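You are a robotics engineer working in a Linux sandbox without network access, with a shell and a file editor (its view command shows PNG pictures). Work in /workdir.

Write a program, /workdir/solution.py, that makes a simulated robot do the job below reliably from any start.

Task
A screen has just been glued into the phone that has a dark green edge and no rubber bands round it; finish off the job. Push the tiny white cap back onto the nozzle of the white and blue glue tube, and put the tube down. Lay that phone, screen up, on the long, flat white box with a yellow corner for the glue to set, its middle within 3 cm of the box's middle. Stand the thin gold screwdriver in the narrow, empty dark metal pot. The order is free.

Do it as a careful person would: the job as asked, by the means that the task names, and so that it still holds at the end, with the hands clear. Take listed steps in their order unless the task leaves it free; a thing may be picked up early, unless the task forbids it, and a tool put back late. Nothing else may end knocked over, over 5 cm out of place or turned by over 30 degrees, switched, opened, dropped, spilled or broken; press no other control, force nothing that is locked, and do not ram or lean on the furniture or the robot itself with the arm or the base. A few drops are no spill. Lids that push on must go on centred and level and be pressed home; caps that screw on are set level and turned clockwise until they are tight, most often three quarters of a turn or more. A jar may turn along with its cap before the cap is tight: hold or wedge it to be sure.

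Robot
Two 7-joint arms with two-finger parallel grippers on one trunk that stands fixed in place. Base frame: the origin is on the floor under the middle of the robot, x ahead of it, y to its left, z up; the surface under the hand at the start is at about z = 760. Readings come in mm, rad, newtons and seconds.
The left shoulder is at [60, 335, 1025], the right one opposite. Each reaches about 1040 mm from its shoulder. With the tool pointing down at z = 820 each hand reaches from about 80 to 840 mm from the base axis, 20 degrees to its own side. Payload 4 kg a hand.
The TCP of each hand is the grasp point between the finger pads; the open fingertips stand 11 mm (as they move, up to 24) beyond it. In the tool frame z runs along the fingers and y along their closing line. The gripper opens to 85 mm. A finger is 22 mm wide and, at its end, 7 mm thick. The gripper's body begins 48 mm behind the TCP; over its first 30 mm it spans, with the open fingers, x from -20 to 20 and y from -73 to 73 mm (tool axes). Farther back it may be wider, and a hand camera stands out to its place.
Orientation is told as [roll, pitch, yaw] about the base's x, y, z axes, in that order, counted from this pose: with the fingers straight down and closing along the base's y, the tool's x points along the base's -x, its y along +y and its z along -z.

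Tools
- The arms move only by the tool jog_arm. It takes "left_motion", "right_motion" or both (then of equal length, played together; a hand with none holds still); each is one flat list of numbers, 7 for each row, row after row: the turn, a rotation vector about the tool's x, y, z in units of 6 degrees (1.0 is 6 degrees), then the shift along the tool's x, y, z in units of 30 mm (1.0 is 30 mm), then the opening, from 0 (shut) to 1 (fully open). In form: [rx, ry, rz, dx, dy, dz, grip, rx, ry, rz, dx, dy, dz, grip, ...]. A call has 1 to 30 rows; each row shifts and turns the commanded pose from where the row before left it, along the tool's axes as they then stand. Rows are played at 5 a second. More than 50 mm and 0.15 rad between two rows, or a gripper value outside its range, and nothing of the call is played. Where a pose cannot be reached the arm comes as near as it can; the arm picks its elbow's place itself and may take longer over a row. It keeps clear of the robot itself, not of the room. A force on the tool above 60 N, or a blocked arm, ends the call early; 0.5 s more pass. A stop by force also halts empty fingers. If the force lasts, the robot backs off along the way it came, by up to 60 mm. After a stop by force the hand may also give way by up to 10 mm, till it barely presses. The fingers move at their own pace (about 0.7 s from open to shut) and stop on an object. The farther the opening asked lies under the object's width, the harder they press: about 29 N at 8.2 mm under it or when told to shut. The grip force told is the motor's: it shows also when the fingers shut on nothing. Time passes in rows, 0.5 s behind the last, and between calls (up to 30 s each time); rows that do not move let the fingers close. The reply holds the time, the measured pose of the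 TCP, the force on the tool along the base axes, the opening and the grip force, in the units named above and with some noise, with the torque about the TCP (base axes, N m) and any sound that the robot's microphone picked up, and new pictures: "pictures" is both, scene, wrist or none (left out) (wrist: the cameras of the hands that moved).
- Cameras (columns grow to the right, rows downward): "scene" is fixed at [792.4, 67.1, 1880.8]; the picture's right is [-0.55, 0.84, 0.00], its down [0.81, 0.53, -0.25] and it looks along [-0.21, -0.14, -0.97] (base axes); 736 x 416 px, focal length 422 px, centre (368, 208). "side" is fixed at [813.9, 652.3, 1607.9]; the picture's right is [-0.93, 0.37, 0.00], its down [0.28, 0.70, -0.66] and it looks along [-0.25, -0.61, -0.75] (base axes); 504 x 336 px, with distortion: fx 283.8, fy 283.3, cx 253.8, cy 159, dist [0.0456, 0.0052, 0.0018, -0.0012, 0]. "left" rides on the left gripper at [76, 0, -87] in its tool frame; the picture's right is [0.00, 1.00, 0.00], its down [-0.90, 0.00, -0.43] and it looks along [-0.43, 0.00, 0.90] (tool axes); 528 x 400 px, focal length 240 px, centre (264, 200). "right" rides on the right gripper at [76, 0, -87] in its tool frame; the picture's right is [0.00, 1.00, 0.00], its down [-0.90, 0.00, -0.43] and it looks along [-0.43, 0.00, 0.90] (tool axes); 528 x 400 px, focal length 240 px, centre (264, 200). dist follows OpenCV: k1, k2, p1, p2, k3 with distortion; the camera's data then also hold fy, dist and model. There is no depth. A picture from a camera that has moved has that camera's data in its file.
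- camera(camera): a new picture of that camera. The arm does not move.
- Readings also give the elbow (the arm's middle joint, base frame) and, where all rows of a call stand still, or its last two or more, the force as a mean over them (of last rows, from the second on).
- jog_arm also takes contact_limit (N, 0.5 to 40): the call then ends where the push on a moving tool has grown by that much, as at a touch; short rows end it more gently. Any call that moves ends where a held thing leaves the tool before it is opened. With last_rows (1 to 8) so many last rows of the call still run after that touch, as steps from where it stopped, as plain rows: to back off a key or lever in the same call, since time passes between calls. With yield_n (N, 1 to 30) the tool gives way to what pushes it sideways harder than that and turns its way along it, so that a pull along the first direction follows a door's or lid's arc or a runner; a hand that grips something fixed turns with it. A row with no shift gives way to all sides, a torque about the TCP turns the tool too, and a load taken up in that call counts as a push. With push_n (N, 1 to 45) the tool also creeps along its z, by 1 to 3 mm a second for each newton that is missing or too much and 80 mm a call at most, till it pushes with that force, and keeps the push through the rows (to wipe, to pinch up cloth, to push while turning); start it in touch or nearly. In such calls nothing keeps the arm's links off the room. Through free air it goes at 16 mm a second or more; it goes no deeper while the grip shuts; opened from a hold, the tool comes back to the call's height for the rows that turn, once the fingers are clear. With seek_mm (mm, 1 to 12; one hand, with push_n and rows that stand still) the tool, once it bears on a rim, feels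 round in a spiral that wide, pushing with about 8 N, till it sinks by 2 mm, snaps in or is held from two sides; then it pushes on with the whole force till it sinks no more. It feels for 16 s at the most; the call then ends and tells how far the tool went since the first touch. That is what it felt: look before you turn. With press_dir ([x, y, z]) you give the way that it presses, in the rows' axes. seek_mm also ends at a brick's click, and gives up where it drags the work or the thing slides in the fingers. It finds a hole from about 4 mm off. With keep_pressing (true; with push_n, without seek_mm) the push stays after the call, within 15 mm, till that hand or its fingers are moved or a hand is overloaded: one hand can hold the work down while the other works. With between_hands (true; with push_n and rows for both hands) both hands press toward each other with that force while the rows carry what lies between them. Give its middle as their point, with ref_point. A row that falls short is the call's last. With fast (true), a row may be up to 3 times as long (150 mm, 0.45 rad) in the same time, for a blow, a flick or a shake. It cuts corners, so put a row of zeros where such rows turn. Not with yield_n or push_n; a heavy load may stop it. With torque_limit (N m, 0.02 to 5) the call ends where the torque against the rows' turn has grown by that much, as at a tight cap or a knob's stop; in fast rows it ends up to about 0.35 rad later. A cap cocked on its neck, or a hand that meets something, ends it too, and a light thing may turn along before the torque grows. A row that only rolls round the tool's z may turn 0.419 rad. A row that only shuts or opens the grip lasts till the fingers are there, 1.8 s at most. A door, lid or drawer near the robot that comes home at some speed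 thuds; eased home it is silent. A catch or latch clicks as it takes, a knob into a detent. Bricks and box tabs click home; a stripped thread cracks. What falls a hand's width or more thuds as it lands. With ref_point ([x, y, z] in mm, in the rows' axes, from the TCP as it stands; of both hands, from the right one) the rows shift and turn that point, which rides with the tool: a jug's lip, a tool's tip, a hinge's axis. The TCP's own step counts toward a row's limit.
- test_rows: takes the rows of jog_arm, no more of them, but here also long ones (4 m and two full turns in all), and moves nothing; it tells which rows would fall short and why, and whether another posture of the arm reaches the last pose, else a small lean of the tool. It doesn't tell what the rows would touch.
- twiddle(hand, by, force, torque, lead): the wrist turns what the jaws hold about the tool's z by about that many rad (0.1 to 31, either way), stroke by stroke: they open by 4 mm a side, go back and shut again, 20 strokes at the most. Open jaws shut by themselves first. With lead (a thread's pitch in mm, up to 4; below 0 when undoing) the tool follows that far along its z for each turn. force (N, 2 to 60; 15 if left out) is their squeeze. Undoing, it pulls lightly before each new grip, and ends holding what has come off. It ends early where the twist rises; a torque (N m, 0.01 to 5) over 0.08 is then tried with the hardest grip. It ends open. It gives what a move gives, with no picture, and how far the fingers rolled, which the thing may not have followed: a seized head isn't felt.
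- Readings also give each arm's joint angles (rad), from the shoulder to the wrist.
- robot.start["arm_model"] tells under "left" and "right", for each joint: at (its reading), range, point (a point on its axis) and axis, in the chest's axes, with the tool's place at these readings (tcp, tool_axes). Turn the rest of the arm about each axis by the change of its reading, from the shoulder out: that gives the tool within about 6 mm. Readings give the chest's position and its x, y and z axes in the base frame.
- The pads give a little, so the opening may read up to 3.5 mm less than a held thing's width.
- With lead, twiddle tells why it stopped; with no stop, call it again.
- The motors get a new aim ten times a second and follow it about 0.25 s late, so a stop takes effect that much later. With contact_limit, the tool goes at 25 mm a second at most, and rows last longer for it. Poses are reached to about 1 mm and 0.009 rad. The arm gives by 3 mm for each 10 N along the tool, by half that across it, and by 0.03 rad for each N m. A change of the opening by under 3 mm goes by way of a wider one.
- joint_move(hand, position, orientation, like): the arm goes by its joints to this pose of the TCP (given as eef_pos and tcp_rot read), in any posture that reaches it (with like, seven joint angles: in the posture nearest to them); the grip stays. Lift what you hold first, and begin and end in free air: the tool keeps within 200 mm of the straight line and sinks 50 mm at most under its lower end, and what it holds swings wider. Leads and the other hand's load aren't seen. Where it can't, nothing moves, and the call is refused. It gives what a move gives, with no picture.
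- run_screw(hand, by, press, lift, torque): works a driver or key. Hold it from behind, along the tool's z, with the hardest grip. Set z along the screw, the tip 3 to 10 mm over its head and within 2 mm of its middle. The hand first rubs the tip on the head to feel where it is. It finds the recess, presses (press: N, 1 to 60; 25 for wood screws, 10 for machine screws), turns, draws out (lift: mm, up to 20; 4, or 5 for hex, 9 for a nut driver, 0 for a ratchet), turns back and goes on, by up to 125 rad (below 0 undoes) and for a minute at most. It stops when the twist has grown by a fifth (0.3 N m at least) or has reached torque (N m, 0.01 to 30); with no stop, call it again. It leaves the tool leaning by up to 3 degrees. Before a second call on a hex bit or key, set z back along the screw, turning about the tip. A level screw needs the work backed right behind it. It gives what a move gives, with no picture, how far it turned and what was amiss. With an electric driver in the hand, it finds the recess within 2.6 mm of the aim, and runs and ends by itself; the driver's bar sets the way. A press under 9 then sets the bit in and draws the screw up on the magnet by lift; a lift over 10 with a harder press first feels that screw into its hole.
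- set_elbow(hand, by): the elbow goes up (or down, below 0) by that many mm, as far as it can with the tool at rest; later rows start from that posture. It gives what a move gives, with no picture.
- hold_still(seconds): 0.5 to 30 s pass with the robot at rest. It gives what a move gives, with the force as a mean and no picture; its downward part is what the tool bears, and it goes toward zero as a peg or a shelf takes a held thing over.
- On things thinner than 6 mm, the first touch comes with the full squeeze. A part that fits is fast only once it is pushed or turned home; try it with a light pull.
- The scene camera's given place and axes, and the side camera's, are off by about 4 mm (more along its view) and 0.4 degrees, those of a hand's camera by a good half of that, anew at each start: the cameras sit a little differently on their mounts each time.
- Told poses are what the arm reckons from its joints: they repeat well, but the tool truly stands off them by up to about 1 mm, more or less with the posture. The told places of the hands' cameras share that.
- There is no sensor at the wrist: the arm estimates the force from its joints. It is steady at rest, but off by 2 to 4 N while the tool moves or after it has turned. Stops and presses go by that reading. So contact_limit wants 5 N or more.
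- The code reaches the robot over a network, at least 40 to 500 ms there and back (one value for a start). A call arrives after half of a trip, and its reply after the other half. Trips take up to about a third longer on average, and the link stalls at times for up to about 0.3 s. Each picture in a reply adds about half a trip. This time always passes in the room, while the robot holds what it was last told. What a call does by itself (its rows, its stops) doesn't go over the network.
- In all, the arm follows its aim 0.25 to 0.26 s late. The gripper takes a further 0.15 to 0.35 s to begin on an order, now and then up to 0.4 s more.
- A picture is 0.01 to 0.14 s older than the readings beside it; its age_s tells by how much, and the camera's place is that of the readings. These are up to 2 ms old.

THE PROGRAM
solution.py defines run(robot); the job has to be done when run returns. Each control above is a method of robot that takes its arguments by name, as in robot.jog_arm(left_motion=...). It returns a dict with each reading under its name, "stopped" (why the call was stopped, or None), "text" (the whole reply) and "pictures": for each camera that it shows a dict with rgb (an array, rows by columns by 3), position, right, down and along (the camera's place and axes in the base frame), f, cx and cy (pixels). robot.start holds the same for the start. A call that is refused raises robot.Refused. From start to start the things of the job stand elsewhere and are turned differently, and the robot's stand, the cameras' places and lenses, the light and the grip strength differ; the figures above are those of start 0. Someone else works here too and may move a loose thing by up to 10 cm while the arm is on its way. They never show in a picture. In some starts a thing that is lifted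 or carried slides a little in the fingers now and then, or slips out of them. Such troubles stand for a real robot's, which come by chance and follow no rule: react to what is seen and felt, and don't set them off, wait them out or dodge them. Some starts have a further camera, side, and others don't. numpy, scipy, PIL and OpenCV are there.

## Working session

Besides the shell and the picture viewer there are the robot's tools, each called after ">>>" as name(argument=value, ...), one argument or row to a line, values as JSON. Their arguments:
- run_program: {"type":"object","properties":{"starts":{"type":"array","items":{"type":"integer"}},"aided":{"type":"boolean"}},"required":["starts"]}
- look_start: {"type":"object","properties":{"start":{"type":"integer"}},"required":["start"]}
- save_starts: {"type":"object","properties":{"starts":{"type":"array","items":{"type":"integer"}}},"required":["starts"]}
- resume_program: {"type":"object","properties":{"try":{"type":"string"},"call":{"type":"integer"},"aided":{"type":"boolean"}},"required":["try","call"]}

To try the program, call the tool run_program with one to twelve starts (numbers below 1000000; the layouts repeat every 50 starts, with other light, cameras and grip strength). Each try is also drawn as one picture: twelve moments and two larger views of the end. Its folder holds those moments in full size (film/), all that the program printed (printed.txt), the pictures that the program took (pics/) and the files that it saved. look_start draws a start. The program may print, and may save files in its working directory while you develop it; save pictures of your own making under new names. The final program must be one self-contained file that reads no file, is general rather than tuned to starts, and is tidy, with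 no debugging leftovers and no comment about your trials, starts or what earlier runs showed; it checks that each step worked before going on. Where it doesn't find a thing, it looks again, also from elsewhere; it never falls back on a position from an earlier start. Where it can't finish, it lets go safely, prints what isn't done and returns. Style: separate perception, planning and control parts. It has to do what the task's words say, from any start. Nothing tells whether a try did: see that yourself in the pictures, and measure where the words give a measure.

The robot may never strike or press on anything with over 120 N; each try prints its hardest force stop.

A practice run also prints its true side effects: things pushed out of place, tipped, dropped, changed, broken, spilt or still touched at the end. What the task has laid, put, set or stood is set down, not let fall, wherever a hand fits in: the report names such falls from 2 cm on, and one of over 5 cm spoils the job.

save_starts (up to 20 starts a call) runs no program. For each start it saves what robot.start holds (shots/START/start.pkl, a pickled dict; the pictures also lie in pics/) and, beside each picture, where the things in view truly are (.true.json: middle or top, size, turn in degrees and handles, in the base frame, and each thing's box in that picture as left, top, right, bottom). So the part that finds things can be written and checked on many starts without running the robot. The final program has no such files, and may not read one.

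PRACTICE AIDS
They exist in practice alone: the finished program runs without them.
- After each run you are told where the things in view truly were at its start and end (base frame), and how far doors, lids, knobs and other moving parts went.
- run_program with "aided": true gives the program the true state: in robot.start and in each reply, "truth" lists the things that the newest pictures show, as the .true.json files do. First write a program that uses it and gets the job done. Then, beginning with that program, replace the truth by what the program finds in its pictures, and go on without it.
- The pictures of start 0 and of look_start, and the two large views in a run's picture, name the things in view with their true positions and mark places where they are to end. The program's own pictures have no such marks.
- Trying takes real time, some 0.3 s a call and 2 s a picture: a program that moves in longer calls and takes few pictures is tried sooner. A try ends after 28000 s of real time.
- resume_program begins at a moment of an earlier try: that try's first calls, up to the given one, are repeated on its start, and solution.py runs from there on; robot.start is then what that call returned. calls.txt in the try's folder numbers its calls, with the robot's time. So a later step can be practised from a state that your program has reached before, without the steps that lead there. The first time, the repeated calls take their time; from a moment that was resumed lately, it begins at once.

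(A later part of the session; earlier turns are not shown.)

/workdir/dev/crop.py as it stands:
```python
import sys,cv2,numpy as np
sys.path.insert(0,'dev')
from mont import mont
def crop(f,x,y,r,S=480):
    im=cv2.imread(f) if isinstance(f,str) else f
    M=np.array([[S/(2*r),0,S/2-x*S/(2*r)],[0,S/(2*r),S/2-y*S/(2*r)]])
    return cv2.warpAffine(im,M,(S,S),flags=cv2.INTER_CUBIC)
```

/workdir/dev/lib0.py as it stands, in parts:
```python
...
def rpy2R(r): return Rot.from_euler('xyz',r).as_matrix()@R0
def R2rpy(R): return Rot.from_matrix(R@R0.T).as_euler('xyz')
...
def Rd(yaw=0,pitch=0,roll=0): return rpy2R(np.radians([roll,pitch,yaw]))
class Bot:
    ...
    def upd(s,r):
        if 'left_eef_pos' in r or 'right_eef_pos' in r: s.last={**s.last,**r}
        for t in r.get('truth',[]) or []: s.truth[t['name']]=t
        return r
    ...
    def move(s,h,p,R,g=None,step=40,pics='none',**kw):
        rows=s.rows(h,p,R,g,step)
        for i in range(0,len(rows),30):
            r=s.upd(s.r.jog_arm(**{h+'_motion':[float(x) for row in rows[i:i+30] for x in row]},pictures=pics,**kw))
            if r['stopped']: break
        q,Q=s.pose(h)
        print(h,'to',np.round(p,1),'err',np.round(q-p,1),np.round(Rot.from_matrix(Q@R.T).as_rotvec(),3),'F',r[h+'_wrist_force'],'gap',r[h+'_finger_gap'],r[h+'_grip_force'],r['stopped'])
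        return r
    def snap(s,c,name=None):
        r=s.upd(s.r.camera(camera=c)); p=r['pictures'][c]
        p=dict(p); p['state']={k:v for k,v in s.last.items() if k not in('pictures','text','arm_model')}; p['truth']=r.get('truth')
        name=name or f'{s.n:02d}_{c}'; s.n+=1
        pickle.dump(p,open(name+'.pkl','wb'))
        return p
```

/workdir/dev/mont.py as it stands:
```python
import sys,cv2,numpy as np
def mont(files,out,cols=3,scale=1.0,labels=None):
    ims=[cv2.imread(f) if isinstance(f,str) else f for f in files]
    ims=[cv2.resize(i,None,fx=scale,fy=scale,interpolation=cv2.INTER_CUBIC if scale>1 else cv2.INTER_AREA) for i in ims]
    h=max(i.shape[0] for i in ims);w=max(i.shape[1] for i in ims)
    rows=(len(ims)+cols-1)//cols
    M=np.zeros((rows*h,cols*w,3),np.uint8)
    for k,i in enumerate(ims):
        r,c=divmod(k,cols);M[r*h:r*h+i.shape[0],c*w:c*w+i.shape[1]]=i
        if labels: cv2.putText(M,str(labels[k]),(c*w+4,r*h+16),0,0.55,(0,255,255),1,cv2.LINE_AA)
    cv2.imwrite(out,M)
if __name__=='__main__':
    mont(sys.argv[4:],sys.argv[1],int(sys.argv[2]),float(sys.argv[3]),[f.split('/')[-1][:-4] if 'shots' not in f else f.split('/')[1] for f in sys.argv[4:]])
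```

View /workdir/dev/m1.png

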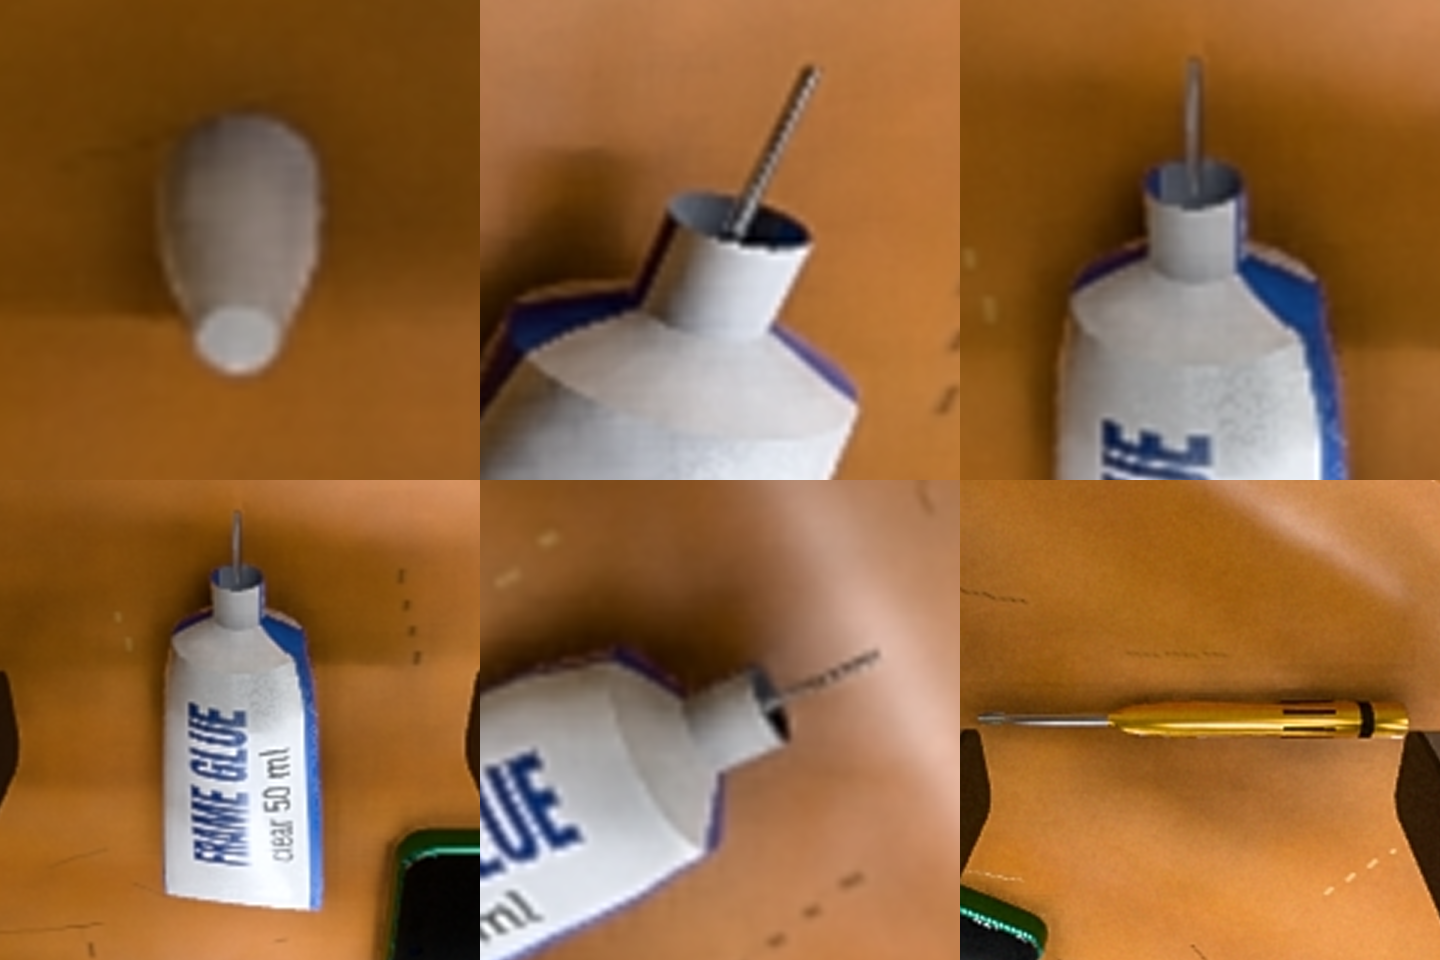

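```bash
cd /workdir
cat dev/lib0.py > solution.py; cat >> solution.py <<'E'
def run(robot):
    b=Bot(robot)
    b.move('right',[600,-215,900],Rd(yaw=-90))
    b.move('right',[600,-215,900],Rd(yaw=-180))
    for i in range(3):
        r=b.upd(robot.jog_arm(right_motion=[0,0,0,0,0,0,1],pictures='none')); print('zero',r['right_eef_pos'],r['right_tcp_rot'],r['time_s'])
    for d in [.3,.3,.3,.3,-.3,-.3,-.3,-.3,2,-2]:
        r=b.upd(robot.jog_arm(right_motion=[0,0,0,d/30,0,0,1],pictures='none')); print(d,r['right_eef_pos'],r['right_tcp_rot'],r['time_s'])
    for g in [85,74,60,40,20,8,0]:
        b.move('right',[575,-215,795],Rd(yaw=-180),g=g/85)
        b.upd(robot.jog_arm(right_motion=[0,0,0,0,0,0,g/85]*3,pictures='none'))
        r=b.upd(robot.jog_arm(right_motion=[0,0,0,0,0,1/30,g/85]*30,pictures='none',contact_limit=5))
        r2=b.upd(robot.hold_still(seconds=0.5))
        print('TOUCH',g,r['right_finger_gap'],r['right_eef_pos'],r['right_wrist_force'],r['stopped'],r2['right_eef_pos'],r2['right_wrist_force'])
        if g in(85,40,8,0): 
            b.move('right',[575,-215,795],Rd(yaw=-180),g=g/85); b.snap('right')
    b.move('right',[600,-100,950],Rd(yaw=-180),g=1)
    r=b.upd(robot.joint_move(hand='left',position=[600,100,1000],orientation=[float(x) for x in R2rpy(np.array([[0,0,1],[-1,0,0],[0,-1,0]],float).T)]))
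    print(r['text'])
    b.snap('left')
    b.move('right',[600,-100,950],Rd(yaw=-90),g=1); b.snap('left')
    b.move('right',[600,-100,950],Rd(yaw=-90),g=0.1); b.upd(robot.hold_still(seconds=1)); b.snap('left')
    b.move('right',[600,-100,850],Rd(yaw=-180),g=0.1); b.snap('left');b.snap('scene');b.snap('side')
E
```

```text
(no output)
```

>>> run_program(
  starts=[0],
)

```text
start 0: the program ran to its end; ended at 108 s after 63 calls; force stops 0; side effects: none; picture: runs/004_start0/film.png
truly, at the start (base frame, mm): glue tube middle [650.0, -61.0, 768.0], turned -90.0 degrees; green phone middle [713.0, 58.0, 764.0], turned -90.0 degrees; screen box middle [724.0, 353.0, 769.0], turned -76.0 degrees; pentalobe screwdriver middle [593.0, 131.0, 764.0], turned 122.0 degrees; steel pot middle [708.0, -428.0, 795.0], turned -37.0 degrees; glue cap middle [630.0, -150.0, 769.0], turned -90.0 degrees; watch display middle [620.0, -280.0, 764.0], turned -90.0 degrees
truly, at the end (base frame, mm): glue tube middle [650.0, -61.0, 768.0], turned -90.0 degrees; green phone middle [713.0, 58.0, 764.0], turned -90.0 degrees; screen box middle [724.0, 353.0, 769.0], turned -76.0 degrees; pentalobe screwdriver middle [593.0, 131.0, 764.0], turned 122.0 degrees; steel pot middle [708.0, -428.0, 795.0], turned -37.0 degrees; glue cap middle [630.0, -150.0, 769.0], turned -90.0 degrees; watch display middle [620.0, -280.0, 764.0], turned -90.0 degrees; phone pouch middle [937.0, -270.0, 767.0], turned -87.0 degrees; solder sucker plunger middle [918.0, -334.0, 772.0], slid to -0.0 (shut 0.0, open 24.0); board brush middle [650.0, -499.0, 766.0], turned 0.0 degrees; soldering iron cord middle [966.0, -316.0, 794.0]; used tissue middle [1026.0,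 -135.0, 766.0], its own corners [[1027.0, -92.0, 765.0], [987.0, -153.0, 760.0], [1034.0, -173.0, 773.0], [1062.0, -123.0, 777.0]], 93% lying open; charging port board middle [1024.0, -224.0, 766.0], turned -14.0 degrees
truly, parts that move: solder sucker plunger slides from 0 (shut) to 24 (open) mm: -0 at the start, -0 to -0 on the way, -0 at the end
.7, 784.1] [-0.7, 0.6, 0.5] stopped in row 15 (right hand): the force on the tool changed by as much as was asked; the commanded pose now lies on the row's line, as far along as the tool got [575.1, -214.6, 784.2] [-0.3, 1.2, -0.2]
right to [ 575 -215  795] err [-0.3  0.  -0.3] [-0.005  0.005  0.008] F [0.1, 0.2, -0.4] gap 8.7 0.0 None
TOUCH 8 8.7 [574.7, -215.2, 784.5] [1.3, -0.1, 2.5] stopped in row 13 (right hand): the force on the tool changed by as much as was asked; the commanded pose now lies on the row's line, as far along as the tool got [574.7, -215.2, 784.5] [1.5, 0.0, 2.4]
right to [ 575 -215  795] err [ 0.4 -0.5  0.2] [ 0.007  0.002 -0.001] F [-0.1, 0.2, 0.3] gap 8.7 0.1 None
right to [ 575 -215  795] err [-0.1  0.4  0. ] [-0.    -0.002 -0.001] F [-0.5, -0.1, 0.2] gap 0.0 23.7 None
TOUCH 0 0.0 [574.1, -215.0, 783.8] [0.1, -0.6, 0.0] stopped in row 15 (right hand): the force on the tool changed by as much as was asked; the commanded pose now lies on the row's line, as far along as the tool got [574.3, -215.0, 783.8] [-0.1, -0.6, -0.7]
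right to [ 575 -215  795] err [ 0.3 -0.4 -0.1] [ 0.     0.002 -0.002] F [0.2, -0.3, -1.1] gap 0.0 23.6 None
right to [ 600 -100  950] err [-0.4  0.9  0.9] [-0.003  0.002 -0.004] F [0.3, -1.7, -0.9] gap 85.1 0.0 None
time_s: 94.7
left_eef_pos: [600.4, 100.0, 999.7]
left_tcp_rot: [0.96, 1.57, 2.525]
left_wrist_force: [5.0, 0.7, -6.2]
left_ft_torque: [-0.91, -0.05, -0.9]
left_finger_gap: 85.1
left_grip_force: 0.1
left_joint angles: [-0.621, 1.265, -0.955, 1.459, -0.782, 1.054, 2.203]
left_elbow: [380.0, 568.8, 1156.1]
right_eef_pos: [599.8, -99.1, 950.4]
right_tcp_rot: [0.002, -0.004, 3.138]
right_wrist_force: [1.2, 0.1, -0.5]
right_ft_torque: [-0.08, 0.28, 0.03]
right_finger_gap: 85.1
right_grip_force: 0.0
right_joint angles: [0.428, 0.738, 0.054, 1.079, -0.037, 1.33, -0.382]
right_elbow: [319.9, -217.0, 1336.0]
chest position: [0.0, 0.0, 1024.7]
chest axes: [[1.0, 0.0, 0.0], [0.0, 1.0, 0.0], [0.0, 0.0, 1.0]]
right to [ 600 -100  950] err [0.6 0.  0. ] [-0.002 -0.007  0.004] F [-0.9, 0.1, 0.6] gap 85.1 0.0 None
right to [ 600 -100  950] err [-0.2 -0.6  0. ] [0.003 0.002 0.002] F [-1.2, -0.2, 0.1] gap 8.7 0.1 None
right to [ 600 -100  850] err [0.  0.4 0.1] [ 0.     0.002 -0.004] F [0.9, 0.1, -0.7] gap 8.7 0.1 None
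```

```bash
cd /workdir/runs/004_start0; head -36 printed.txt | sed 's/stopped in row.*got//' | cut -c1-200; ls pics | grep png | tr '\n' ' '; cd /workdir; python3 dev/mont.py dev/m1.png 4 0.95 $(ls runs/004_start0/pics/*right.png runs/004_start0/pics/*left.png | grep -v 000_)
```

```text
right to [ 600 -215  900] err [-0.2  0.7 -0.1] [0.001 0.005 0.004] F [3.9, -1.2, -1.8] gap 85.1 0.1 None
right to [ 600 -215  900] err [ 0.1 -1.   0.3] [-0.003 -0.001 -0.004] F [5.6, -1.5, -2.8] gap 85.1 0.0 None
zero [600.1, -215.8, 900.2] [0.003, 0.002, -3.142] 7.8
zero [600.1, -215.8, 900.2] [0.003, 0.002, -3.142] 8.8
zero [600.1, -215.9, 900.2] [0.003, 0.002, -3.142] 9.8
0.3 [600.1, -215.9, 900.2] [0.003, 0.002, -3.142] 10.9
0.3 [601.1, -214.9, 900.4] [0.003, 0.002, -3.142] 11.9
0.3 [601.0, -214.9, 900.3] [0.003, 0.002, -3.142] 13.0
0.3 [601.0, -214.9, 900.3] [0.003, 0.002, -3.142] 14.0
-0.3 [601.0, -214.9, 900.3] [0.003, 0.002, -3.142] 15.0
-0.3 [601.0, -214.9, 900.3] [0.003, 0.002, -3.142] 16.1
-0.3 [601.0, -214.9, 900.3] [0.003, 0.002, -3.142] 17.1
-0.3 [600.0, -215.6, 900.2] [0.003, 0.002, -3.142] 18.2
2 [602.6, -215.5, 900.5] [0.003, 0.002, -3.142] 19.2
-2 [599.8, -215.7, 900.2] [0.003, 0.002, -3.142] 20.2
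right to [ 575 -215  795] err [0.5 0.9 0.1] [ 0.001 -0.005  0.   ] F [5.3, -1.5, -2.1] gap 85.1 0.1 None
TOUCH 85 85.1 [575.7, -214.4, 771.0] [0.7, -0.8, 0.4]  [575.7, -214.5, 771.0] [0.4, -0.7, 0.1]
right to [ 575 -215  795] err [-0.2  0.   0.2] [ 0.    -0.004  0.   ] F [0.5, -0.4, 0.3] gap 85.1 0.1 None
right to [ 575 -215  795] err [ 0.1 -0.2  0.1] [0.004 0.01  0.   ] F [1.0, -0.7, 0.3] gap 74.5 0.0 None
TOUCH 74 74.5 [575.5, -215.2, 775.3] [-1.0, 0.4, 0.6]  [575.5, -215.2, 775.3] [-0.9, 0.1, 0.4]
right to [ 575 -215  795] err [-0.3 -0.4 -0.4] [-0.    -0.004 -0.002] F [-0.2, 0.3, -0.4] gap 60.4 0.0 None
TOUCH 60 60.4 [574.8, -215.3, 779.0] [0.6, -0.3, 0.2]  [574.9, -215.2, 779.1] [0.6, -0.3, -0.5]
right to [ 575 -215  795] err [-0.1  0.1 -0.6] [-0.    -0.002 -0.002] F [0.5, 0.6, 0.3] gap 40.3 0.0 None
TOUCH 40 40.3 [574.7, -214.9, 782.6] [-1.1, -2.0, 0.1]  [574.9, -214.9, 782.6] [-0.9, -2.0, -0.6]
right to [ 575 -215  795] err [-0.3  0.2 -0.1] [-0.    -0.004 -0.002] F [0.0, -1.7, -0.4] gap 40.3 0.0 None
right to [ 575 -215  795] err [-0.3  0.2 -0.1] [-0.    -0.002 -0.002] F [-0.2, -1.6, -0.2] gap 20.5 0.0 None
TOUCH 20 20.5 [574.9, -214.7, 784.1] [-0.7, 0.6, 0.5]  [575.1, -214.6, 784.2] [-0.3, 1.2, -0.2]
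right to [ 575 -215  795] err [-0.3  0.  -0.3] [-0.005  0.005  0.008] F [0.1, 0.2, -0.4] gap 8.7 0.0 None
TOUCH 8 8.7 [574.7, -215.2, 784.5] [1.3, -0.1, 2.5]  [574.7, -215.2, 784.5] [1.5, 0.0, 2.4]
right to [ 575 -215  795] err [ 0.4 -0.5  0.2] [ 0.007  0.002 -0.001] F [-0.1, 0.2, 0.3] gap 8.7 0.1 None
right to [ 575 -215  795] err [-0.1  0.4  0. ] [-0.    -0.002 -0.001] F [-0.5, -0.1, 0.2] gap 0.0 23.7 None
TOUCH 0 0.0 [574.1, -215.0, 783.8] [0.1, -0.6, 0.0]  [574.3, -215.0, 783.8] [-0.1, -0.6, -0.7]
right to [ 575 -215  795] err [ 0.3 -0.4 -0.1] [ 0.     0.002 -0.002] F [0.2, -0.3, -1.1] gap 0.0 23.6 None
right to [ 600 -100  950] err [-0.4  0.9  0.9] [-0.003  0.002 -0.004] F [0.3, -1.7, -0.9] gap 85.1 0.0 None
000_left.png 000_right.png 000_scene.png 000_side.png 026_right.png 044_right.png 057_right.png 065_right.png 069_left.png 071_left.png 075_left.png 078_left.png 079_scene.png 080_side.png 
```

View /workdir/dev/m1.png

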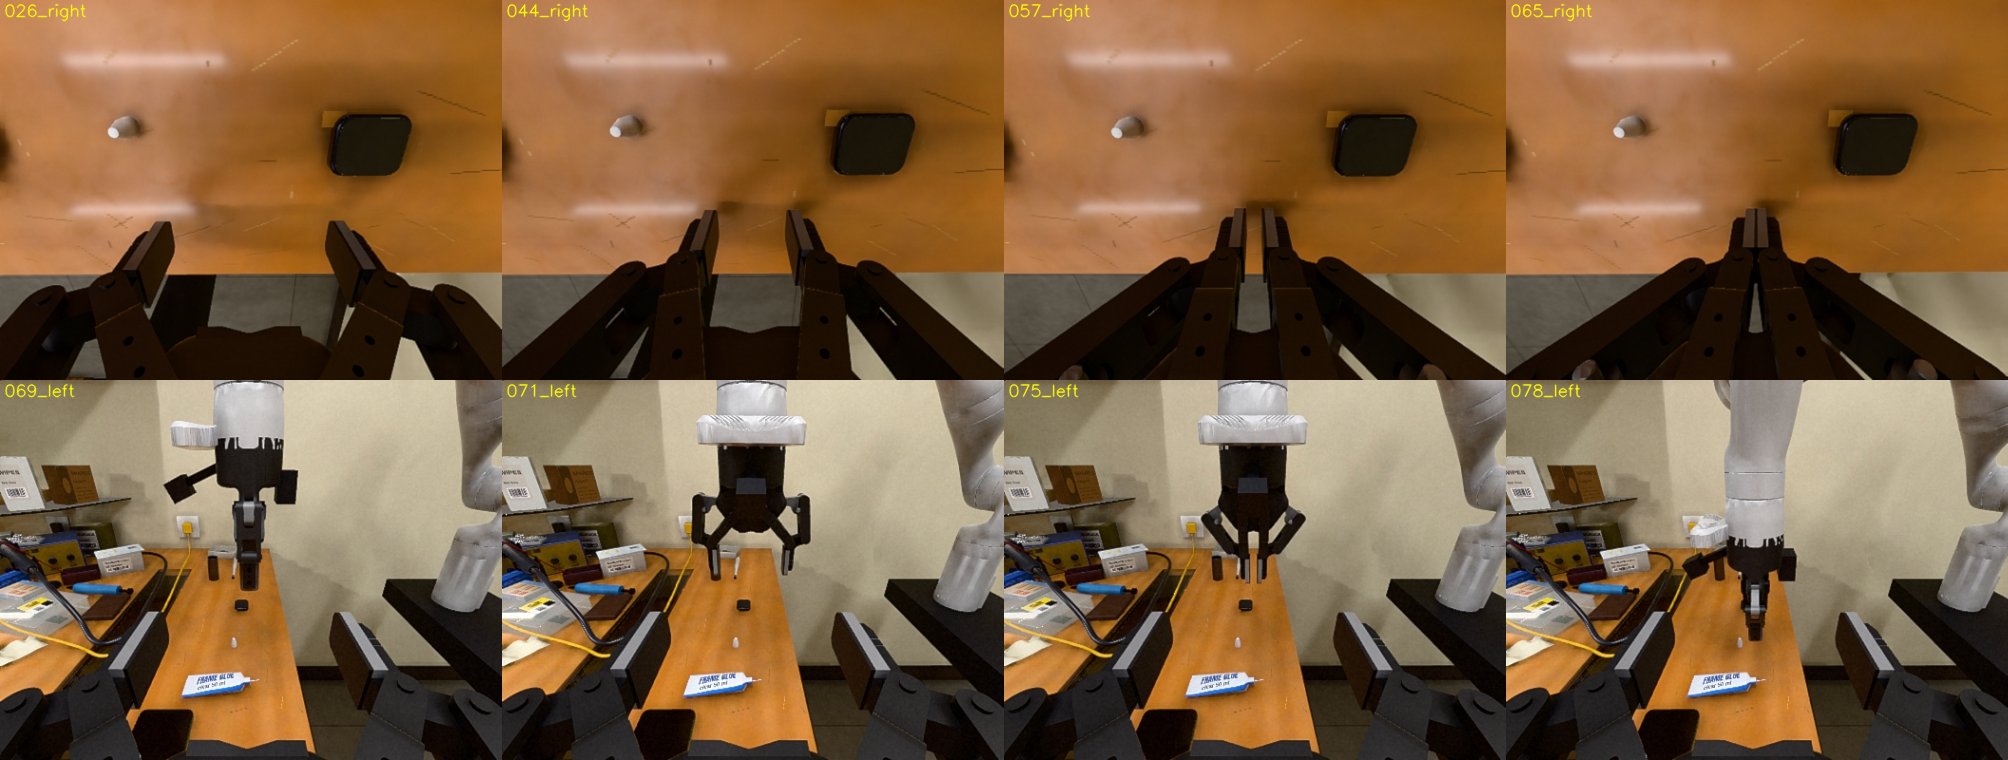

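```bash
cd /workdir
cat > dev/tri.py <<'E'
import json,numpy as np
def cam(f): return json.load(open(f))
def ray(c,u,v):
    d=np.array(c['along'])+np.array(c['right'])*(u-c['cx'])/c['f']+np.array(c['down'])*(v-c['cy'])/c['f']
    return np.array(c['position'],float),d/np.linalg.norm(d)
def hit(c,u,v,ax,val):
    o,d=ray(c,u,v); return o+d*(val-o[ax])/d[ax]
def tri(rs):
    A=sum(np.eye(3)-np.outer(d,d) for o,d in rs); b=sum((np.eye(3)-np.outer(d,d))@o for o,d in rs)
    p=np.linalg.solve(A,b); return p.round(1),[round(np.linalg.norm(np.cross(p-o,d)),2) for o,d in rs]
E
python3 -c "
import sys; sys.path.insert(0,'dev')
from tri import *
c=cam('runs/004_start0/pics/069_left.json')
for n,(u,v) in dict(camtip=(164,488),camlow=(180,505),camtop=(178,477),white1=(171,422),white2=(171,446),backlow=(296,504),backtop=(297,472),bodyl=(216,470),bodyr=(283,460),bodylow=(230,487),wrist=(214,390),tip=(248,590)).items():
    p=hit(c,u/.95,(v-380)/.95,1,-99); print(n,(p-[599.8,-99,950.4]).round())
d='runs/003_start0/pics/'
c7,c12,c16=[cam(d+x+'_right.json') for x in('007','012','016')]
def un(x,y,cx,cy,r,ox,oy): return cx+(x-ox-240)*r/240+.5,cy+(y-oy-240)*r/240+.5
print('tip',tri([ray(c7,*un(813,68,455,200,45,480,0)),ray(c12,*un(1194,58,262,210,45,960,0)),ray(c16,*un(878,654,260,205,40,480,480))]))
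print('neck end',tri([ray(c7,*un(740,218,455,200,45,480,0)),ray(c12,*un(1194,184,262,210,45,960,0)),ray(c16,*un(770,705,260,205,40,480,480))]))
for n,(x,y) in dict(tl=(165,893),tr=(321,908)).items(): print(n,hit(c12,*un(x,y,262,250,85,0,480),2,763).round(1))
for n,(x,y) in dict(sl=(1070,290),sr=(1320,285),nl=(1144,185),nr=(1246,185),nbl=(1148,250),nbr=(1240,250)).items(): print(n,hit(c12,*un(x,y,262,210,45,960,0),2,772).round(1))
print('captop',hit(c7,*un(237,338,262,245,30,0,0),2,778).round(1),hit(c7,*un(195,338,262,245,30,0,0),2,778).round(1),hit(c7,*un(160,190,262,245,30,0,0),2,763).round(1),hit(c7,*un(320,190,262,245,30,0,0),2,763).round(1))
"

```

```text
camtip [101.   0.  95.]
camlow [85.  0. 76.]
camtop [ 83.   0. 107.]
white1 [ 83.   0. 161.]
white2 [ 86.   0. 139.]
backlow [-57.   0.  77.]
backtop [-55.   0. 113.]
bodyl [ 38.   0. 115.]
bodyr [-38.   0. 125.]
bodylow [23.  0. 97.]
wrist [ 36.   0. 189.]
tip [  2.   0. -44.]
tip (array([586.6, -61.7, 768.8]), [np.float64(0.38), np.float64(0.29), np.float64(0.51)])
neck end (array([600.4, -61.6, 767.6]), [np.float64(0.62), np.float64(0.44), np.float64(0.73)])
tl [691.8 -80.6 763. ]
tr [697.2 -40.6 763. ]
sl [610.5 -74.5 772. ]
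sr [609.9 -49.2 772. ]
nl [598.8 -66.7 772. ]
nr [598.7 -56.8 772. ]
nbl [605.9 -66.5 772. ]
nbr [605.9 -57.3 772. ]
captop [ 625.8 -150.4  778. ] [ 625.8 -152.8  778. ] [ 626.1 -155.4  763. ] [ 626.1 -145.2  763. ]
```

```bash
cd /workdir; cat > dev/t1.py <<'E'
import sys,pickle; sys.path.insert(0,'dev')
from crop import *
from lib0 import *
def proj(c,P):
    d=P-c['position']; z=d@c['along']; return np.stack([c['cx']+c['f']*(d@c['right'])/z-.5,c['cy']+c['f']*(d@c['down'])/z-.5],-1)
out=[]
for f,h,ext in [('runs/004_start0/00_right.pkl','right',11),('runs/003_start0/06_left.pkl','left',11),('runs/004_start0/02_right.pkl','right',24.3)]:
    c=pickle.load(open(f,'rb')); st=c['state']; p=np.array(st[h+'_eef_pos']); R=rpy2R(st[h+'_tcp_rot']); g=st[h+'_finger_gap']
    print(R.T@(c['position']-p), R.T@c['along'],R.T@c['right'])
    for s in(-1,1):
        P=np.array([[x,s*(g/2+y),ext-z] for x in(-11,11) for y in(0,7) for z in(0,37.5)])
        uv=proj(c,P@R.T+p); cx,cy=uv.mean(0); r=50;S=480
        im=(255*(c['rgb'][...,::-1]/255)**.6).astype(np.uint8)
        im=crop(im,cx,cy,r,S)
        for u,v in uv: cv2.circle(im,(int((u-cx)*S/2/r+S/2),int((v-cy)*S/2/r+S/2)),3,(0,255,0),-1)
        out.append(im)
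mont(out[:5],'dev/m1.png',5,0.8)
E
python3 dev/t1.py
```

```text
[ 77.5451714    0.5314471  -86.19050966] [-0.43221012 -0.00117459  0.90177838] [-1.50933424e-03  9.99999469e-01  4.93966631e-04]
[ 77.33734992   0.25358746 -86.5       ] [-4.29309974e-01  4.95780789e-04  9.03200000e-01] [-9.83679987e-04  9.99991086e-01 -1.10000000e-03]
[ 76.82842524   0.35127024 -86.1583988 ] [-4.31600925e-01 -6.28569109e-04  9.02091507e-01] [-4.92545247e-04  1.00002778e+00  4.00872401e-04]
```

View /workdir/dev/m1.png

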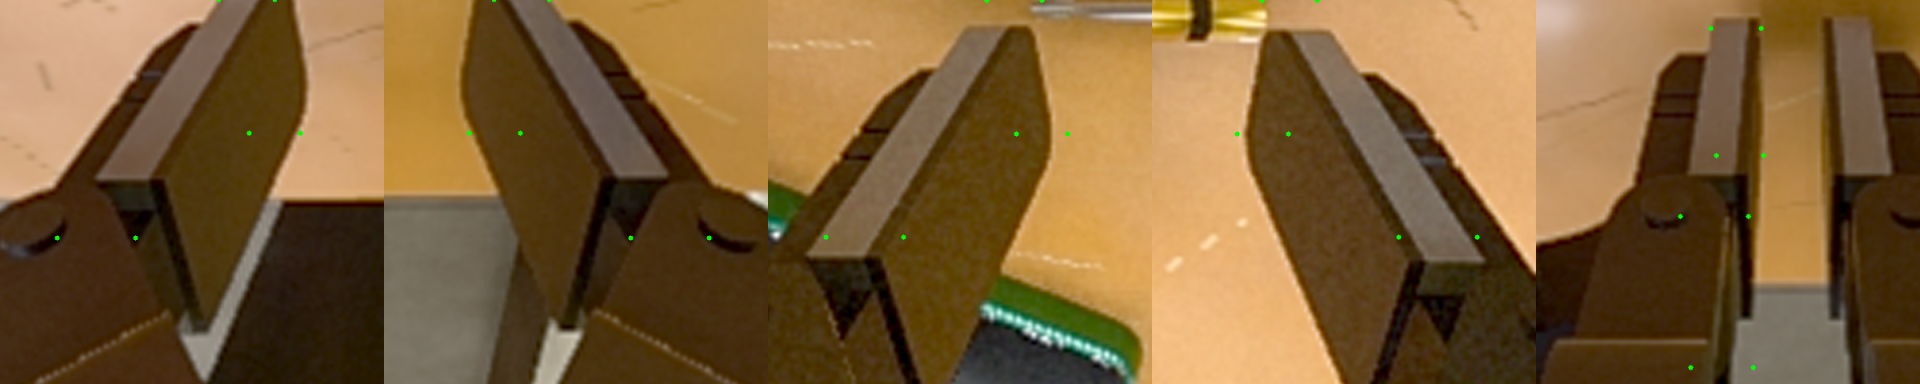

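```bash
cd /workdir; mkdir -p src
cat > src/00_base.py <<'E'
"""Finish a phone repair: cap the glue tube, stand the screwdriver in its pot, lay the phone on its box.

Lengths are in mm and angles in radians. Poses are 4 x 4 matrices, in the base frame unless named otherwise.
The file has four parts: perception, planning, control and the job that strings them together.
"""
import itertools
from dataclasses import dataclass, field

import cv2
import numpy as np
from scipy import ndimage, optimize
from scipy.spatial.transform import Rotation

BENCH_Z = 760.0
SIDES = ("left", "right")
X, Y, Z = np.eye(3)
TOOL_DOWN = np.diag([-1.0, 1.0, -1.0])
FULL_GAP = 85.0


class Trouble(Exception):
    """A step did not work out."""


def unit(v):
    v = np.asarray(v, float)
    return v / np.linalg.norm(v, axis=-1, keepdims=True)


def turn(axis, angle):
    return Rotation.from_rotvec(unit(axis) * angle).as_matrix()


def turn_vector(rotation):
    return Rotation.from_matrix(rotation).as_rotvec()


def heading(yaw):
    return np.array([np.cos(yaw), np.sin(yaw), 0.0])


def wrap(angle, period=2 * np.pi):
    return (angle + period / 2) % period - period / 2


def frame(position, rotation=np.eye(3)):
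    pose = np.eye(4)
    pose[:3, :3], pose[:3, 3] = rotation, position
    return pose


def axes_from(z, x):
    """The rotation with this z axis whose x axis comes nearest to the given one."""
    z = unit(z)
    x = unit(x - z * (x @ z))
    return np.column_stack([x, np.cross(z, x), z])


def shifted(pose, by):
    return frame(pose[:3, 3] + by, pose[:3, :3])


def apply(pose, points):
    return np.asarray(points, float) @ pose[:3, :3].T + pose[:3, 3]


def pose_gap(a, b):
    """Distance and angle between two poses."""
    return np.linalg.norm(a[:3, 3] - b[:3, 3]), np.linalg.norm(turn_vector(a[:3, :3].T @ b[:3, :3]))


def finger_reach(gap):
    """How far the fingertips stand beyond the TCP at this opening."""
    return float(np.interp(gap, [0, 9, 20, 40, 60, 74.5, 85], [23.9, 24.3, 24.1, 22.6, 19.0, 15.3, 11.0]))


E
cat > src/20_kin.py <<'E'
# ======================================================================================================
# Planning
# ======================================================================================================

class Kinematics:
    """Forward and inverse kinematics of one arm, for many poses at once."""

    REST = np.array([0.0, 0.8, 0.0, 1.1, 0.0, 1.2, 0.0])
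    LEAST_BEND = 0.33

    def __init__(self, model, chest):
        self.at = np.array(model["at"])
        self.limits = np.array(model["range"])
        self.limits[3, 0] = self.LEAST_BEND - 0.1
        self.points = apply(chest, model["point"])
        self.axes = unit(np.array(model["axis"]) @ chest[:3, :3].T)
        tool_axes = np.array(model["tool_axes"])
        self.tool = chest @ frame(model["tcp"], axes_from(tool_axes[2], tool_axes[0]))
        self.shoulder = self.points[1]

    def forward(self, joints):
        """Tool poses, and the points and axes of the joints, for rows of joint angles."""
        moved = np.tile(np.eye(4), (len(joints), 1, 1))
        points, axes = [], []
        for point, axis, angles in zip(self.points, self.axes, (joints - self.at).T):
            points.append(moved[:, :3, :3] @ point + moved[:, :3, 3])
            axes.append(moved[:, :3, :3] @ axis)
            step = np.tile(np.eye(4), (len(joints), 1, 1))
            step[:, :3, :3] = Rotation.from_rotvec(np.outer(angles, axis)).as_matrix()
            step[:, :3, 3] = point - step[:, :3, :3] @ point
            moved = moved @ step
        return moved @ self.tool, np.stack(points, 1), np.stack(axes, 1)

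    def solve(self, targets):
        """Joint angles with the elbow up, and how far they stay from their limits (below 0: out of reach)."""
        targets = np.asarray(targets).reshape(-1, 4, 4)
        joints = np.tile(self.REST, (len(targets), 1))
        for _ in range(30):
            tool, points, axes = self.forward(joints)
            error = np.hstack([(targets[:, :3, 3] - tool[:, :3, 3]) / 300,
                               turn_vector(targets[:, :3, :3] @ tool[:, :3, :3].transpose(0, 2, 1))])
            jacobian = np.concatenate([np.cross(axes, tool[:, None, :3, 3] - points) / 300, axes], 2)
            normal = jacobian @ jacobian.transpose(0, 2, 1) + np.diag([1e-4, 1e-4, 1, 1e-4, 1e-4, 1e-4, 1e-4])
            pull = (jacobian @ error[:, :, None])[:, :, 0]
            pull[:, 2] -= joints[:, 2]
            step = np.linalg.solve(normal, pull[:, :, None])[:, :, 0]
            step /= np.maximum(1, np.abs(step[:, :6]).max(1, keepdims=True) / 0.4)
            joints += step
            joints[:, :6] = np.clip(joints[:, :6], *self.limits[:6].T)
            joints[:, 6] = wrap(joints[:, 6])
        margin = np.minimum(joints - self.limits[:, 0], self.limits[:, 1] - joints).min(1) - 0.1
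        margin[np.linalg.norm(error, axis=1) > 0.004] = -1
        return joints, margin

    def yaw_between(self, start, end):
        """The turn about the vertical that the tool makes when the joints go straight from start to end."""
        tool = self.forward(np.linspace(start, end, 25))[0][:, :3, :3]
        return turn_vector(tool[1:] @ tool[:-1].transpose(0, 2, 1))[:, 2].sum()


def straight_path(start, end, yaw_hint=0.0, step=40.0, turn_step=0.13):
    """Poses along a straight line, turning about the vertical in the sense that is nearest to the hint."""
    qx, qy, qz, qw = Rotation.from_matrix(end[:3, :3] @ start[:3, :3].T).as_quat()
    yaw = yaw_hint + wrap(2 * np.arctan2(qz, qw) - yaw_hint)
    lean = turn_vector(turn(Z, -yaw) @ end[:3, :3] @ start[:3, :3].T)
    way = end[:3, 3] - start[:3, 3]
    count = int(np.ceil(max(np.linalg.norm(way) / step, np.hypot(yaw, np.linalg.norm(lean)) / turn_step, 1e-3)))
    shares = np.arange(1, count + 1) / count
    if count > 2:
        shares = np.concatenate([[0.35 / count], shares[:-1], [1 - 0.35 / count, 1]])
    return [frame(start[:3, 3] + way * s, turn(Z, yaw * s) @ Rotation.from_rotvec(lean * s).as_matrix() @ start[:3, :3])
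            for s in shares]


E
cat > dev/ctl0.py <<'E'
import pickle
class Hand:
    def __init__(self, rig, side):
        self.rig, self.side = rig, side
        start=rig.robot.start
        self.kin=rig.kin[side]
        self.aim=self.pose
        self.opening=min(self.gap,FULL_GAP)
    def read(self,name): return self.rig.readings[f"{self.side}_{name}"]
    @property
    def pose(self): return frame(self.read("eef_pos"),Rotation.from_euler("xyz",self.read("tcp_rot")).as_matrix()@TOOL_DOWN)
    @property
    def gap(self): return self.read("finger_gap")
    @property
    def joints(self): return np.array(self.read("joint angles"))
    def rows(self,poses):
        out=[]
        for a,b in zip([self.aim]+poses,poses):
            s=np.linalg.inv(a)@b
            out+= [*(turn_vector(s[:3,:3])/np.radians(6)),*(s[:3,3]/30),self.opening/FULL_GAP]
        return [float(v) for v in out]
    def follow(self,poses,**kw):
        for i in range(0,len(poses),30):
            part=poses[i:i+30]
            r=self.rig.call('jog_arm',**{self.side+'_motion':self.rows(part)},pictures='none',**kw)
            d,a=pose_gap(self.pose,part[-1])
            if r['stopped'] or d>3 or a>.03 or 'push_n' in kw:
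                self.aim=self.pose
                if r['stopped']: break
            else: self.aim=part[-1]
        print(self.side,poses[-1][:3,3].round(1),'err',(self.pose-poses[-1])[:3,3].round(1),round(a,3),'F',self.read('wrist_force'),'gap',self.gap,self.read('grip_force'),'q',self.joints.round(2),r['stopped'], [l for l in r['text'].split('\n') if not l.startswith(('left_','right_','chest','time_s','left j','right j'))])
        return r
    def move(self,target,step=40,**kw):
        q,m=self.kin.solve(target)
        if m[0]<0: print('UNREACH',m,q.round(2))
        hint=self.kin.yaw_between(self.joints,q[0]) if pose_gap(self.aim,target)[1]>.3 else 0
        return self.follow(straight_path(self.aim,target,hint,step),**kw)
    def grip(self,gap):
        self.opening=gap; return self.follow([self.aim]*3)
class Rig:
    def __init__(self,robot):
        self.robot=robot; self.readings=dict(robot.start); self.truth={}; self.n=0
        s=robot.start
        for t in s.get('truth',[]): self.truth[t['name']]=t
        if 'arm_model' not in s: s=dict(s,arm_model=pickle.load(open('/workdir/shots/0/start.pkl','rb'))['arm_model'])
        chest=frame(s['chest position'],np.array(s['chest axes']).T)
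        self.kin={h:Kinematics(s['arm_model'][h],chest) for h in SIDES}
        self.left,self.right=Hand(self,'left'),Hand(self,'right')
    def call(self,name,**kw):
        r=getattr(self.robot,name)(**kw); self.readings.update(r)
        for t in r.get('truth',[]) or []: self.truth[t['name']]=t
        return r
    def snap(self,c,name=None):
        r=self.call('camera',camera=c); p=dict(r['pictures'][c])
        p['state']={k:v for k,v in self.readings.items() if k not in('pictures','text','arm_model')}; p['truth']=r.get('truth')
        pickle.dump(p,open((name or f'{self.n:02d}_{c}')+'.pkl','wb')); self.n+=1
        return p
    def show(self,*names):
        for n in names: print('  T',self.truth.get(n))
def lean(direction,tilt,camera=None):
    d=heading(direction); z=d*np.sin(tilt)-Z*np.cos(tilt)
    return axes_from(z,d if camera is None else heading(camera))
E
cat > dev/e1.py <<'E'
def run(robot):
    g=Rig(robot); L,R=g.left,g.right
    cap=np.array(g.truth['glue cap']['centre']); tube=np.array(g.truth['glue tube']['centre'])
    Rc=lean(0,0)
    Rt=lean(0,np.radians(15))
    pc=np.array([cap[0],cap[1],BENCH_Z+4+24.2])
    R.opening=40
    R.move(frame(pc+Z*150,Rc)); R.move(frame(pc+Z*30,Rc)); R.move(frame(pc,Rc),step=15); g.snap('right')
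    R.grip(0); g.snap('right'); R.move(frame(pc+Z*100,Rc)); g.snap('right'); g.show('glue cap')
    R.move(frame([600,-300,950],Rc))
    tip=np.array([tube[0]-10,tube[1],BENCH_Z+5])
    pt=tip-Rt[:,2]*23.5
    L.opening=60
    L.move(frame(pt+Z*150,Rt)); L.move(frame(pt+Z*30,Rt)); L.move(frame(pt,Rt),step=15); g.snap('left')
    L.grip(0); g.snap('left');g.show('glue tube')
    t=np.radians(6); n=np.array([-np.cos(t),0,np.sin(t)])
    neck=tube+n*47
    inhand=np.linalg.inv(L.pose)@frame(neck,axes_from(n,Z))
    L.move(frame(pt+Z*100,Rt)); g.snap('left');g.show('glue tube')
    e=np.radians(35); n1=np.array([0,-np.cos(e),np.sin(e)])
    N=frame([600,-20,860],axes_from(n1,Z))
    L.move(N@np.linalg.inv(inhand)); g.snap('left'); g.show('glue tube')
    Rr=axes_from(-n1,X)
    R.move(frame(N[:3,3]+n1*(28.2+60),Rr)); g.snap('right'); g.snap('left')
    R.move(frame(N[:3,3]+n1*(28.2+20),Rr)); g.snap('right'); g.snap('left'); g.show('glue tube','glue cap')
    print(repr(N),repr(inhand))
E
cat > dev/exp.sh <<'E'
cat src/00_base.py src/20_kin.py dev/ctl0.py dev/$1.py > solution.py
E
sh dev/exp.sh e1; python3 - <<'E'
import pickle,time
exec(open('/workdir/solution.py').read())
s=pickle.load(open('/workdir/shots/0/start.pkl','rb'))
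chest=frame(s['chest position'],np.array(s['chest axes']).T)
k=Kinematics(s['arm_model']['right'],chest)
print(k.forward(np.array([[0.428, 0.738, 0.054, 1.079, -0.037, 1.33, -0.382]]))[0].round(3))
t=time.time();print(k.solve([frame([600,-100,950],lean(0,0)),frame([780,-335,780],lean(0,0)),frame([800,-335,780],lean(0,0)),frame([900,-335,780],lean(0,.6)),frame([700,-335,780],lean(3.14,0))]),time.time()-t)
E
```

```text
[[[ 1.00000e+00 -3.00000e-03 -4.00000e-03  5.99562e+02]
  [-3.00000e-03 -1.00000e+00 -2.00000e-03 -9.88480e+01]
  [-4.00000e-03  2.00000e-03 -1.00000e+00  9.49610e+02]
  [ 0.00000e+00  0.00000e+00  0.00000e+00  1.00000e+00]]]
(array([[ 4.00350658e-01,  7.34999294e-01,  6.97476020e-21,
         1.08412723e+00,  1.51978451e-04,  1.32235246e+00,
        -4.00390381e-01],
       [-8.84353841e-03,  1.32330153e+00, -8.33698980e-21,
         3.69266301e-01,  1.44907751e-04,  1.44891115e+00,
         8.84420886e-03],
       [-8.59997147e-03,  1.47990976e+00,  7.50965397e-07,
         2.30000000e-01,  1.47316600e-04,  1.68986020e+00,
         8.63078396e-03],
       [-9.57933226e-03,  1.17913707e+00, -1.78133297e-19,
         8.88545562e-01, -1.16356238e-02,  4.73846349e-01,
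         1.83130588e-02],
       [-9.82442263e-03,  1.03982617e+00,  6.39693292e-20,
         1.02185304e+00,  1.50948565e-04,  1.07979978e+00,
        -3.13341382e+00]]), array([ 0.61968754,  0.0392663 , -1.        ,  0.55854556, -0.17908382])) 0.01028585433959961
```

>>> run_program(
  starts=[0],
  aided=true,
)

```text
start 0: the program ran to its end; ended at 42 s after 25 calls; force stops 0; side effects: glue tube was pushed out of place; glue tube is still touched; glue tube/cap is still touched; picture: runs/005_start0/film.png
truly, at the start (base frame, mm): glue tube middle [650.0, -61.0, 768.0], turned -90.0 degrees; green phone middle [713.0, 58.0, 764.0], turned -90.0 degrees; screen box middle [724.0, 353.0, 769.0], turned -76.0 degrees; pentalobe screwdriver middle [593.0, 131.0, 764.0], turned 122.0 degrees; steel pot middle [708.0, -428.0, 795.0], turned -37.0 degrees; glue cap middle [630.0, -150.0, 769.0], turned -90.0 degrees; watch display middle [620.0, -280.0, 764.0], turned -90.0 degrees
truly, at the end (base frame, mm): glue tube middle [599.0, 19.0, 834.0], turned -4.0 degrees; green phone middle [713.0, 58.0, 764.0], turned -90.0 degrees; screen box middle [724.0, 353.0, 769.0], turned -76.0 degrees; pentalobe screwdriver middle [593.0, 131.0, 764.0], turned 122.0 degrees; steel pot middle [708.0, -428.0, 795.0], turned -37.0 degrees; glue cap middle [600.0, -43.0, 877.0], turned -90.0 degrees; watch display middle [620.0, -280.0, 764.0], turned -90.0 degrees; phone pouch middle [937.0, -270.0, 767.0], turned -87.0 degrees; solder sucker plunger middle [918.0, -334.0, 772.0], slid to -0.0 (shut 0.0, open 24.0); used tissue middle [1026.0, -135.0, 766.0], its own corners [[1027.0, -92.0, 765.0], [987.0, -153.0, 760.0], [1034.0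, -173.0, 773.0], [1062.0, -123.0, 777.0]], 93% lying open
truly, parts that move: solder sucker plunger slides from 0 (shut) to 24 (open) mm: -0 at the start, -0 to -0 on the way, -0 at the end

left [633.9 -61.  937.7] err [ 0.2 -0.7 -0.3] 0.005 F [4.7, 3.2, -4.3] gap 60.4 0.1 q [ 0.79  0.88  0.32  0.9  -0.11  1.18 -0.58] None []
left [633.9 -61.  817.7] err [ 0.4 -0.8 -0.2] 0.005 F [6.3, 1.7, -4.7] gap 60.4 0.1 q [ 0.81  0.99  0.34  1.06 -0.16  0.9  -0.56] None []
left [633.9 -61.  787.7] err [0.3 0.  0.1] 0.005 F [5.2, -0.5, -3.9] gap 60.4 0.0 q [ 0.81  1.03  0.33  1.09 -0.17  0.84 -0.57] None []
left [633.9 -61.  787.7] err [0.3 0.  1. ] 0.005 F [4.6, 1.1, -4.7] gap 35.0 29.1 q [ 0.81  1.03  0.33  1.09 -0.17  0.84 -0.57] None []
  T {'name': 'glue tube', 'centre': [650.0, -61.0, 768.0], 'size': [42.0, 24.0, 102.0], 'yaw': -90.0, 'tilt': 84, 'foot_top_z': [749.0, 787.0]}
left [633.9 -61.  887.7] err [-0.3  0.3  0.7] 0.005 F [6.0, 1.1, -7.8] gap 35.0 28.8 q [ 0.81  0.91  0.34  0.99 -0.14  1.05 -0.56] None []
  T {'name': 'glue tube', 'centre': [649.0, -61.0, 868.0], 'size': [42.0, 24.0, 102.0], 'yaw': -90.0, 'tilt': 84, 'foot_top_z': [849.0, 887.0]}
left [600.   14.7 858.8] err [ 0.5 -0.2  0.7] 0.004 F [6.6, -0.7, -4.6] gap 35.0 28.0 q [ 0.64  0.86  0.45  1.23 -0.65  1.1  -1.61] None []
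  T {'name': 'glue tube', 'centre': [599.0, 19.0, 833.0], 'size': [42.0, 24.0, 102.0], 'yaw': -4.0, 'tilt': 55, 'foot_top_z': [792.0, 874.0]}
right [600.  -92.2 910.6] err [0.  0.1 1.2] 0.005 F [2.2, -5.4, -5.0] gap 10.3 28.7 q [-0.31  0.91 -0.5   1.49 -0.74  0.94  0.47] None []
right [600.  -59.5 887.6] err [0.3 0.8 1.8] 0.004 F [3.1, -4.6, -3.9] gap 10.3 28.7 q [-0.26  0.95 -0.51  1.49 -0.76  0.86  0.48] None []
  T {'name': 'glue tube', 'centre': [600.0, 19.0, 834.0], 'size': [42.0, 24.0, 102.0], 'yaw': -4.0, 'tilt': 55, 'foot_top_z': [793.0, 875.0]}
  T {'name': 'glue cap', 'centre': [600.0, -43.0, 877.0], 'size': [11.0, 11.0, 18.0], 'yaw': -90.0, 'tilt': 55, 'foot_top_z': [868.0, 887.0]}
array([[ 0.00000000e+00, -1.00000000e+00,  0.00000000e+00,
         6.00000000e+02],
       [ 5.73576436e-01,  0.00000000e+00, -8.19152044e-01,
        -2.00000000e+01],
       [ 8.19152044e-01,  0.00000000e+00,  5.73576436e-01,
         8.60000000e+02],
       [ 0.00000000e+00,  0.00000000e+00,  0.00000000e+00,
         1.00000000e+00]]) array([[ 3.54818329e-01,  3.93864132e-04, -9.34935184e-01,
        -3.39464483e+01],
       [ 2.84738069e-03, -9.99995729e-01,  6.59340263e-04,
        -3.47134614e-02],
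       [-9.34930931e-01, -2.89606240e-03, -3.54817935e-01,
         7.36967018e+00],
       [ 0.00000000e+00,  0.00000000e+00,  0.00000000e+00,
         1.00000000e+00]])
```

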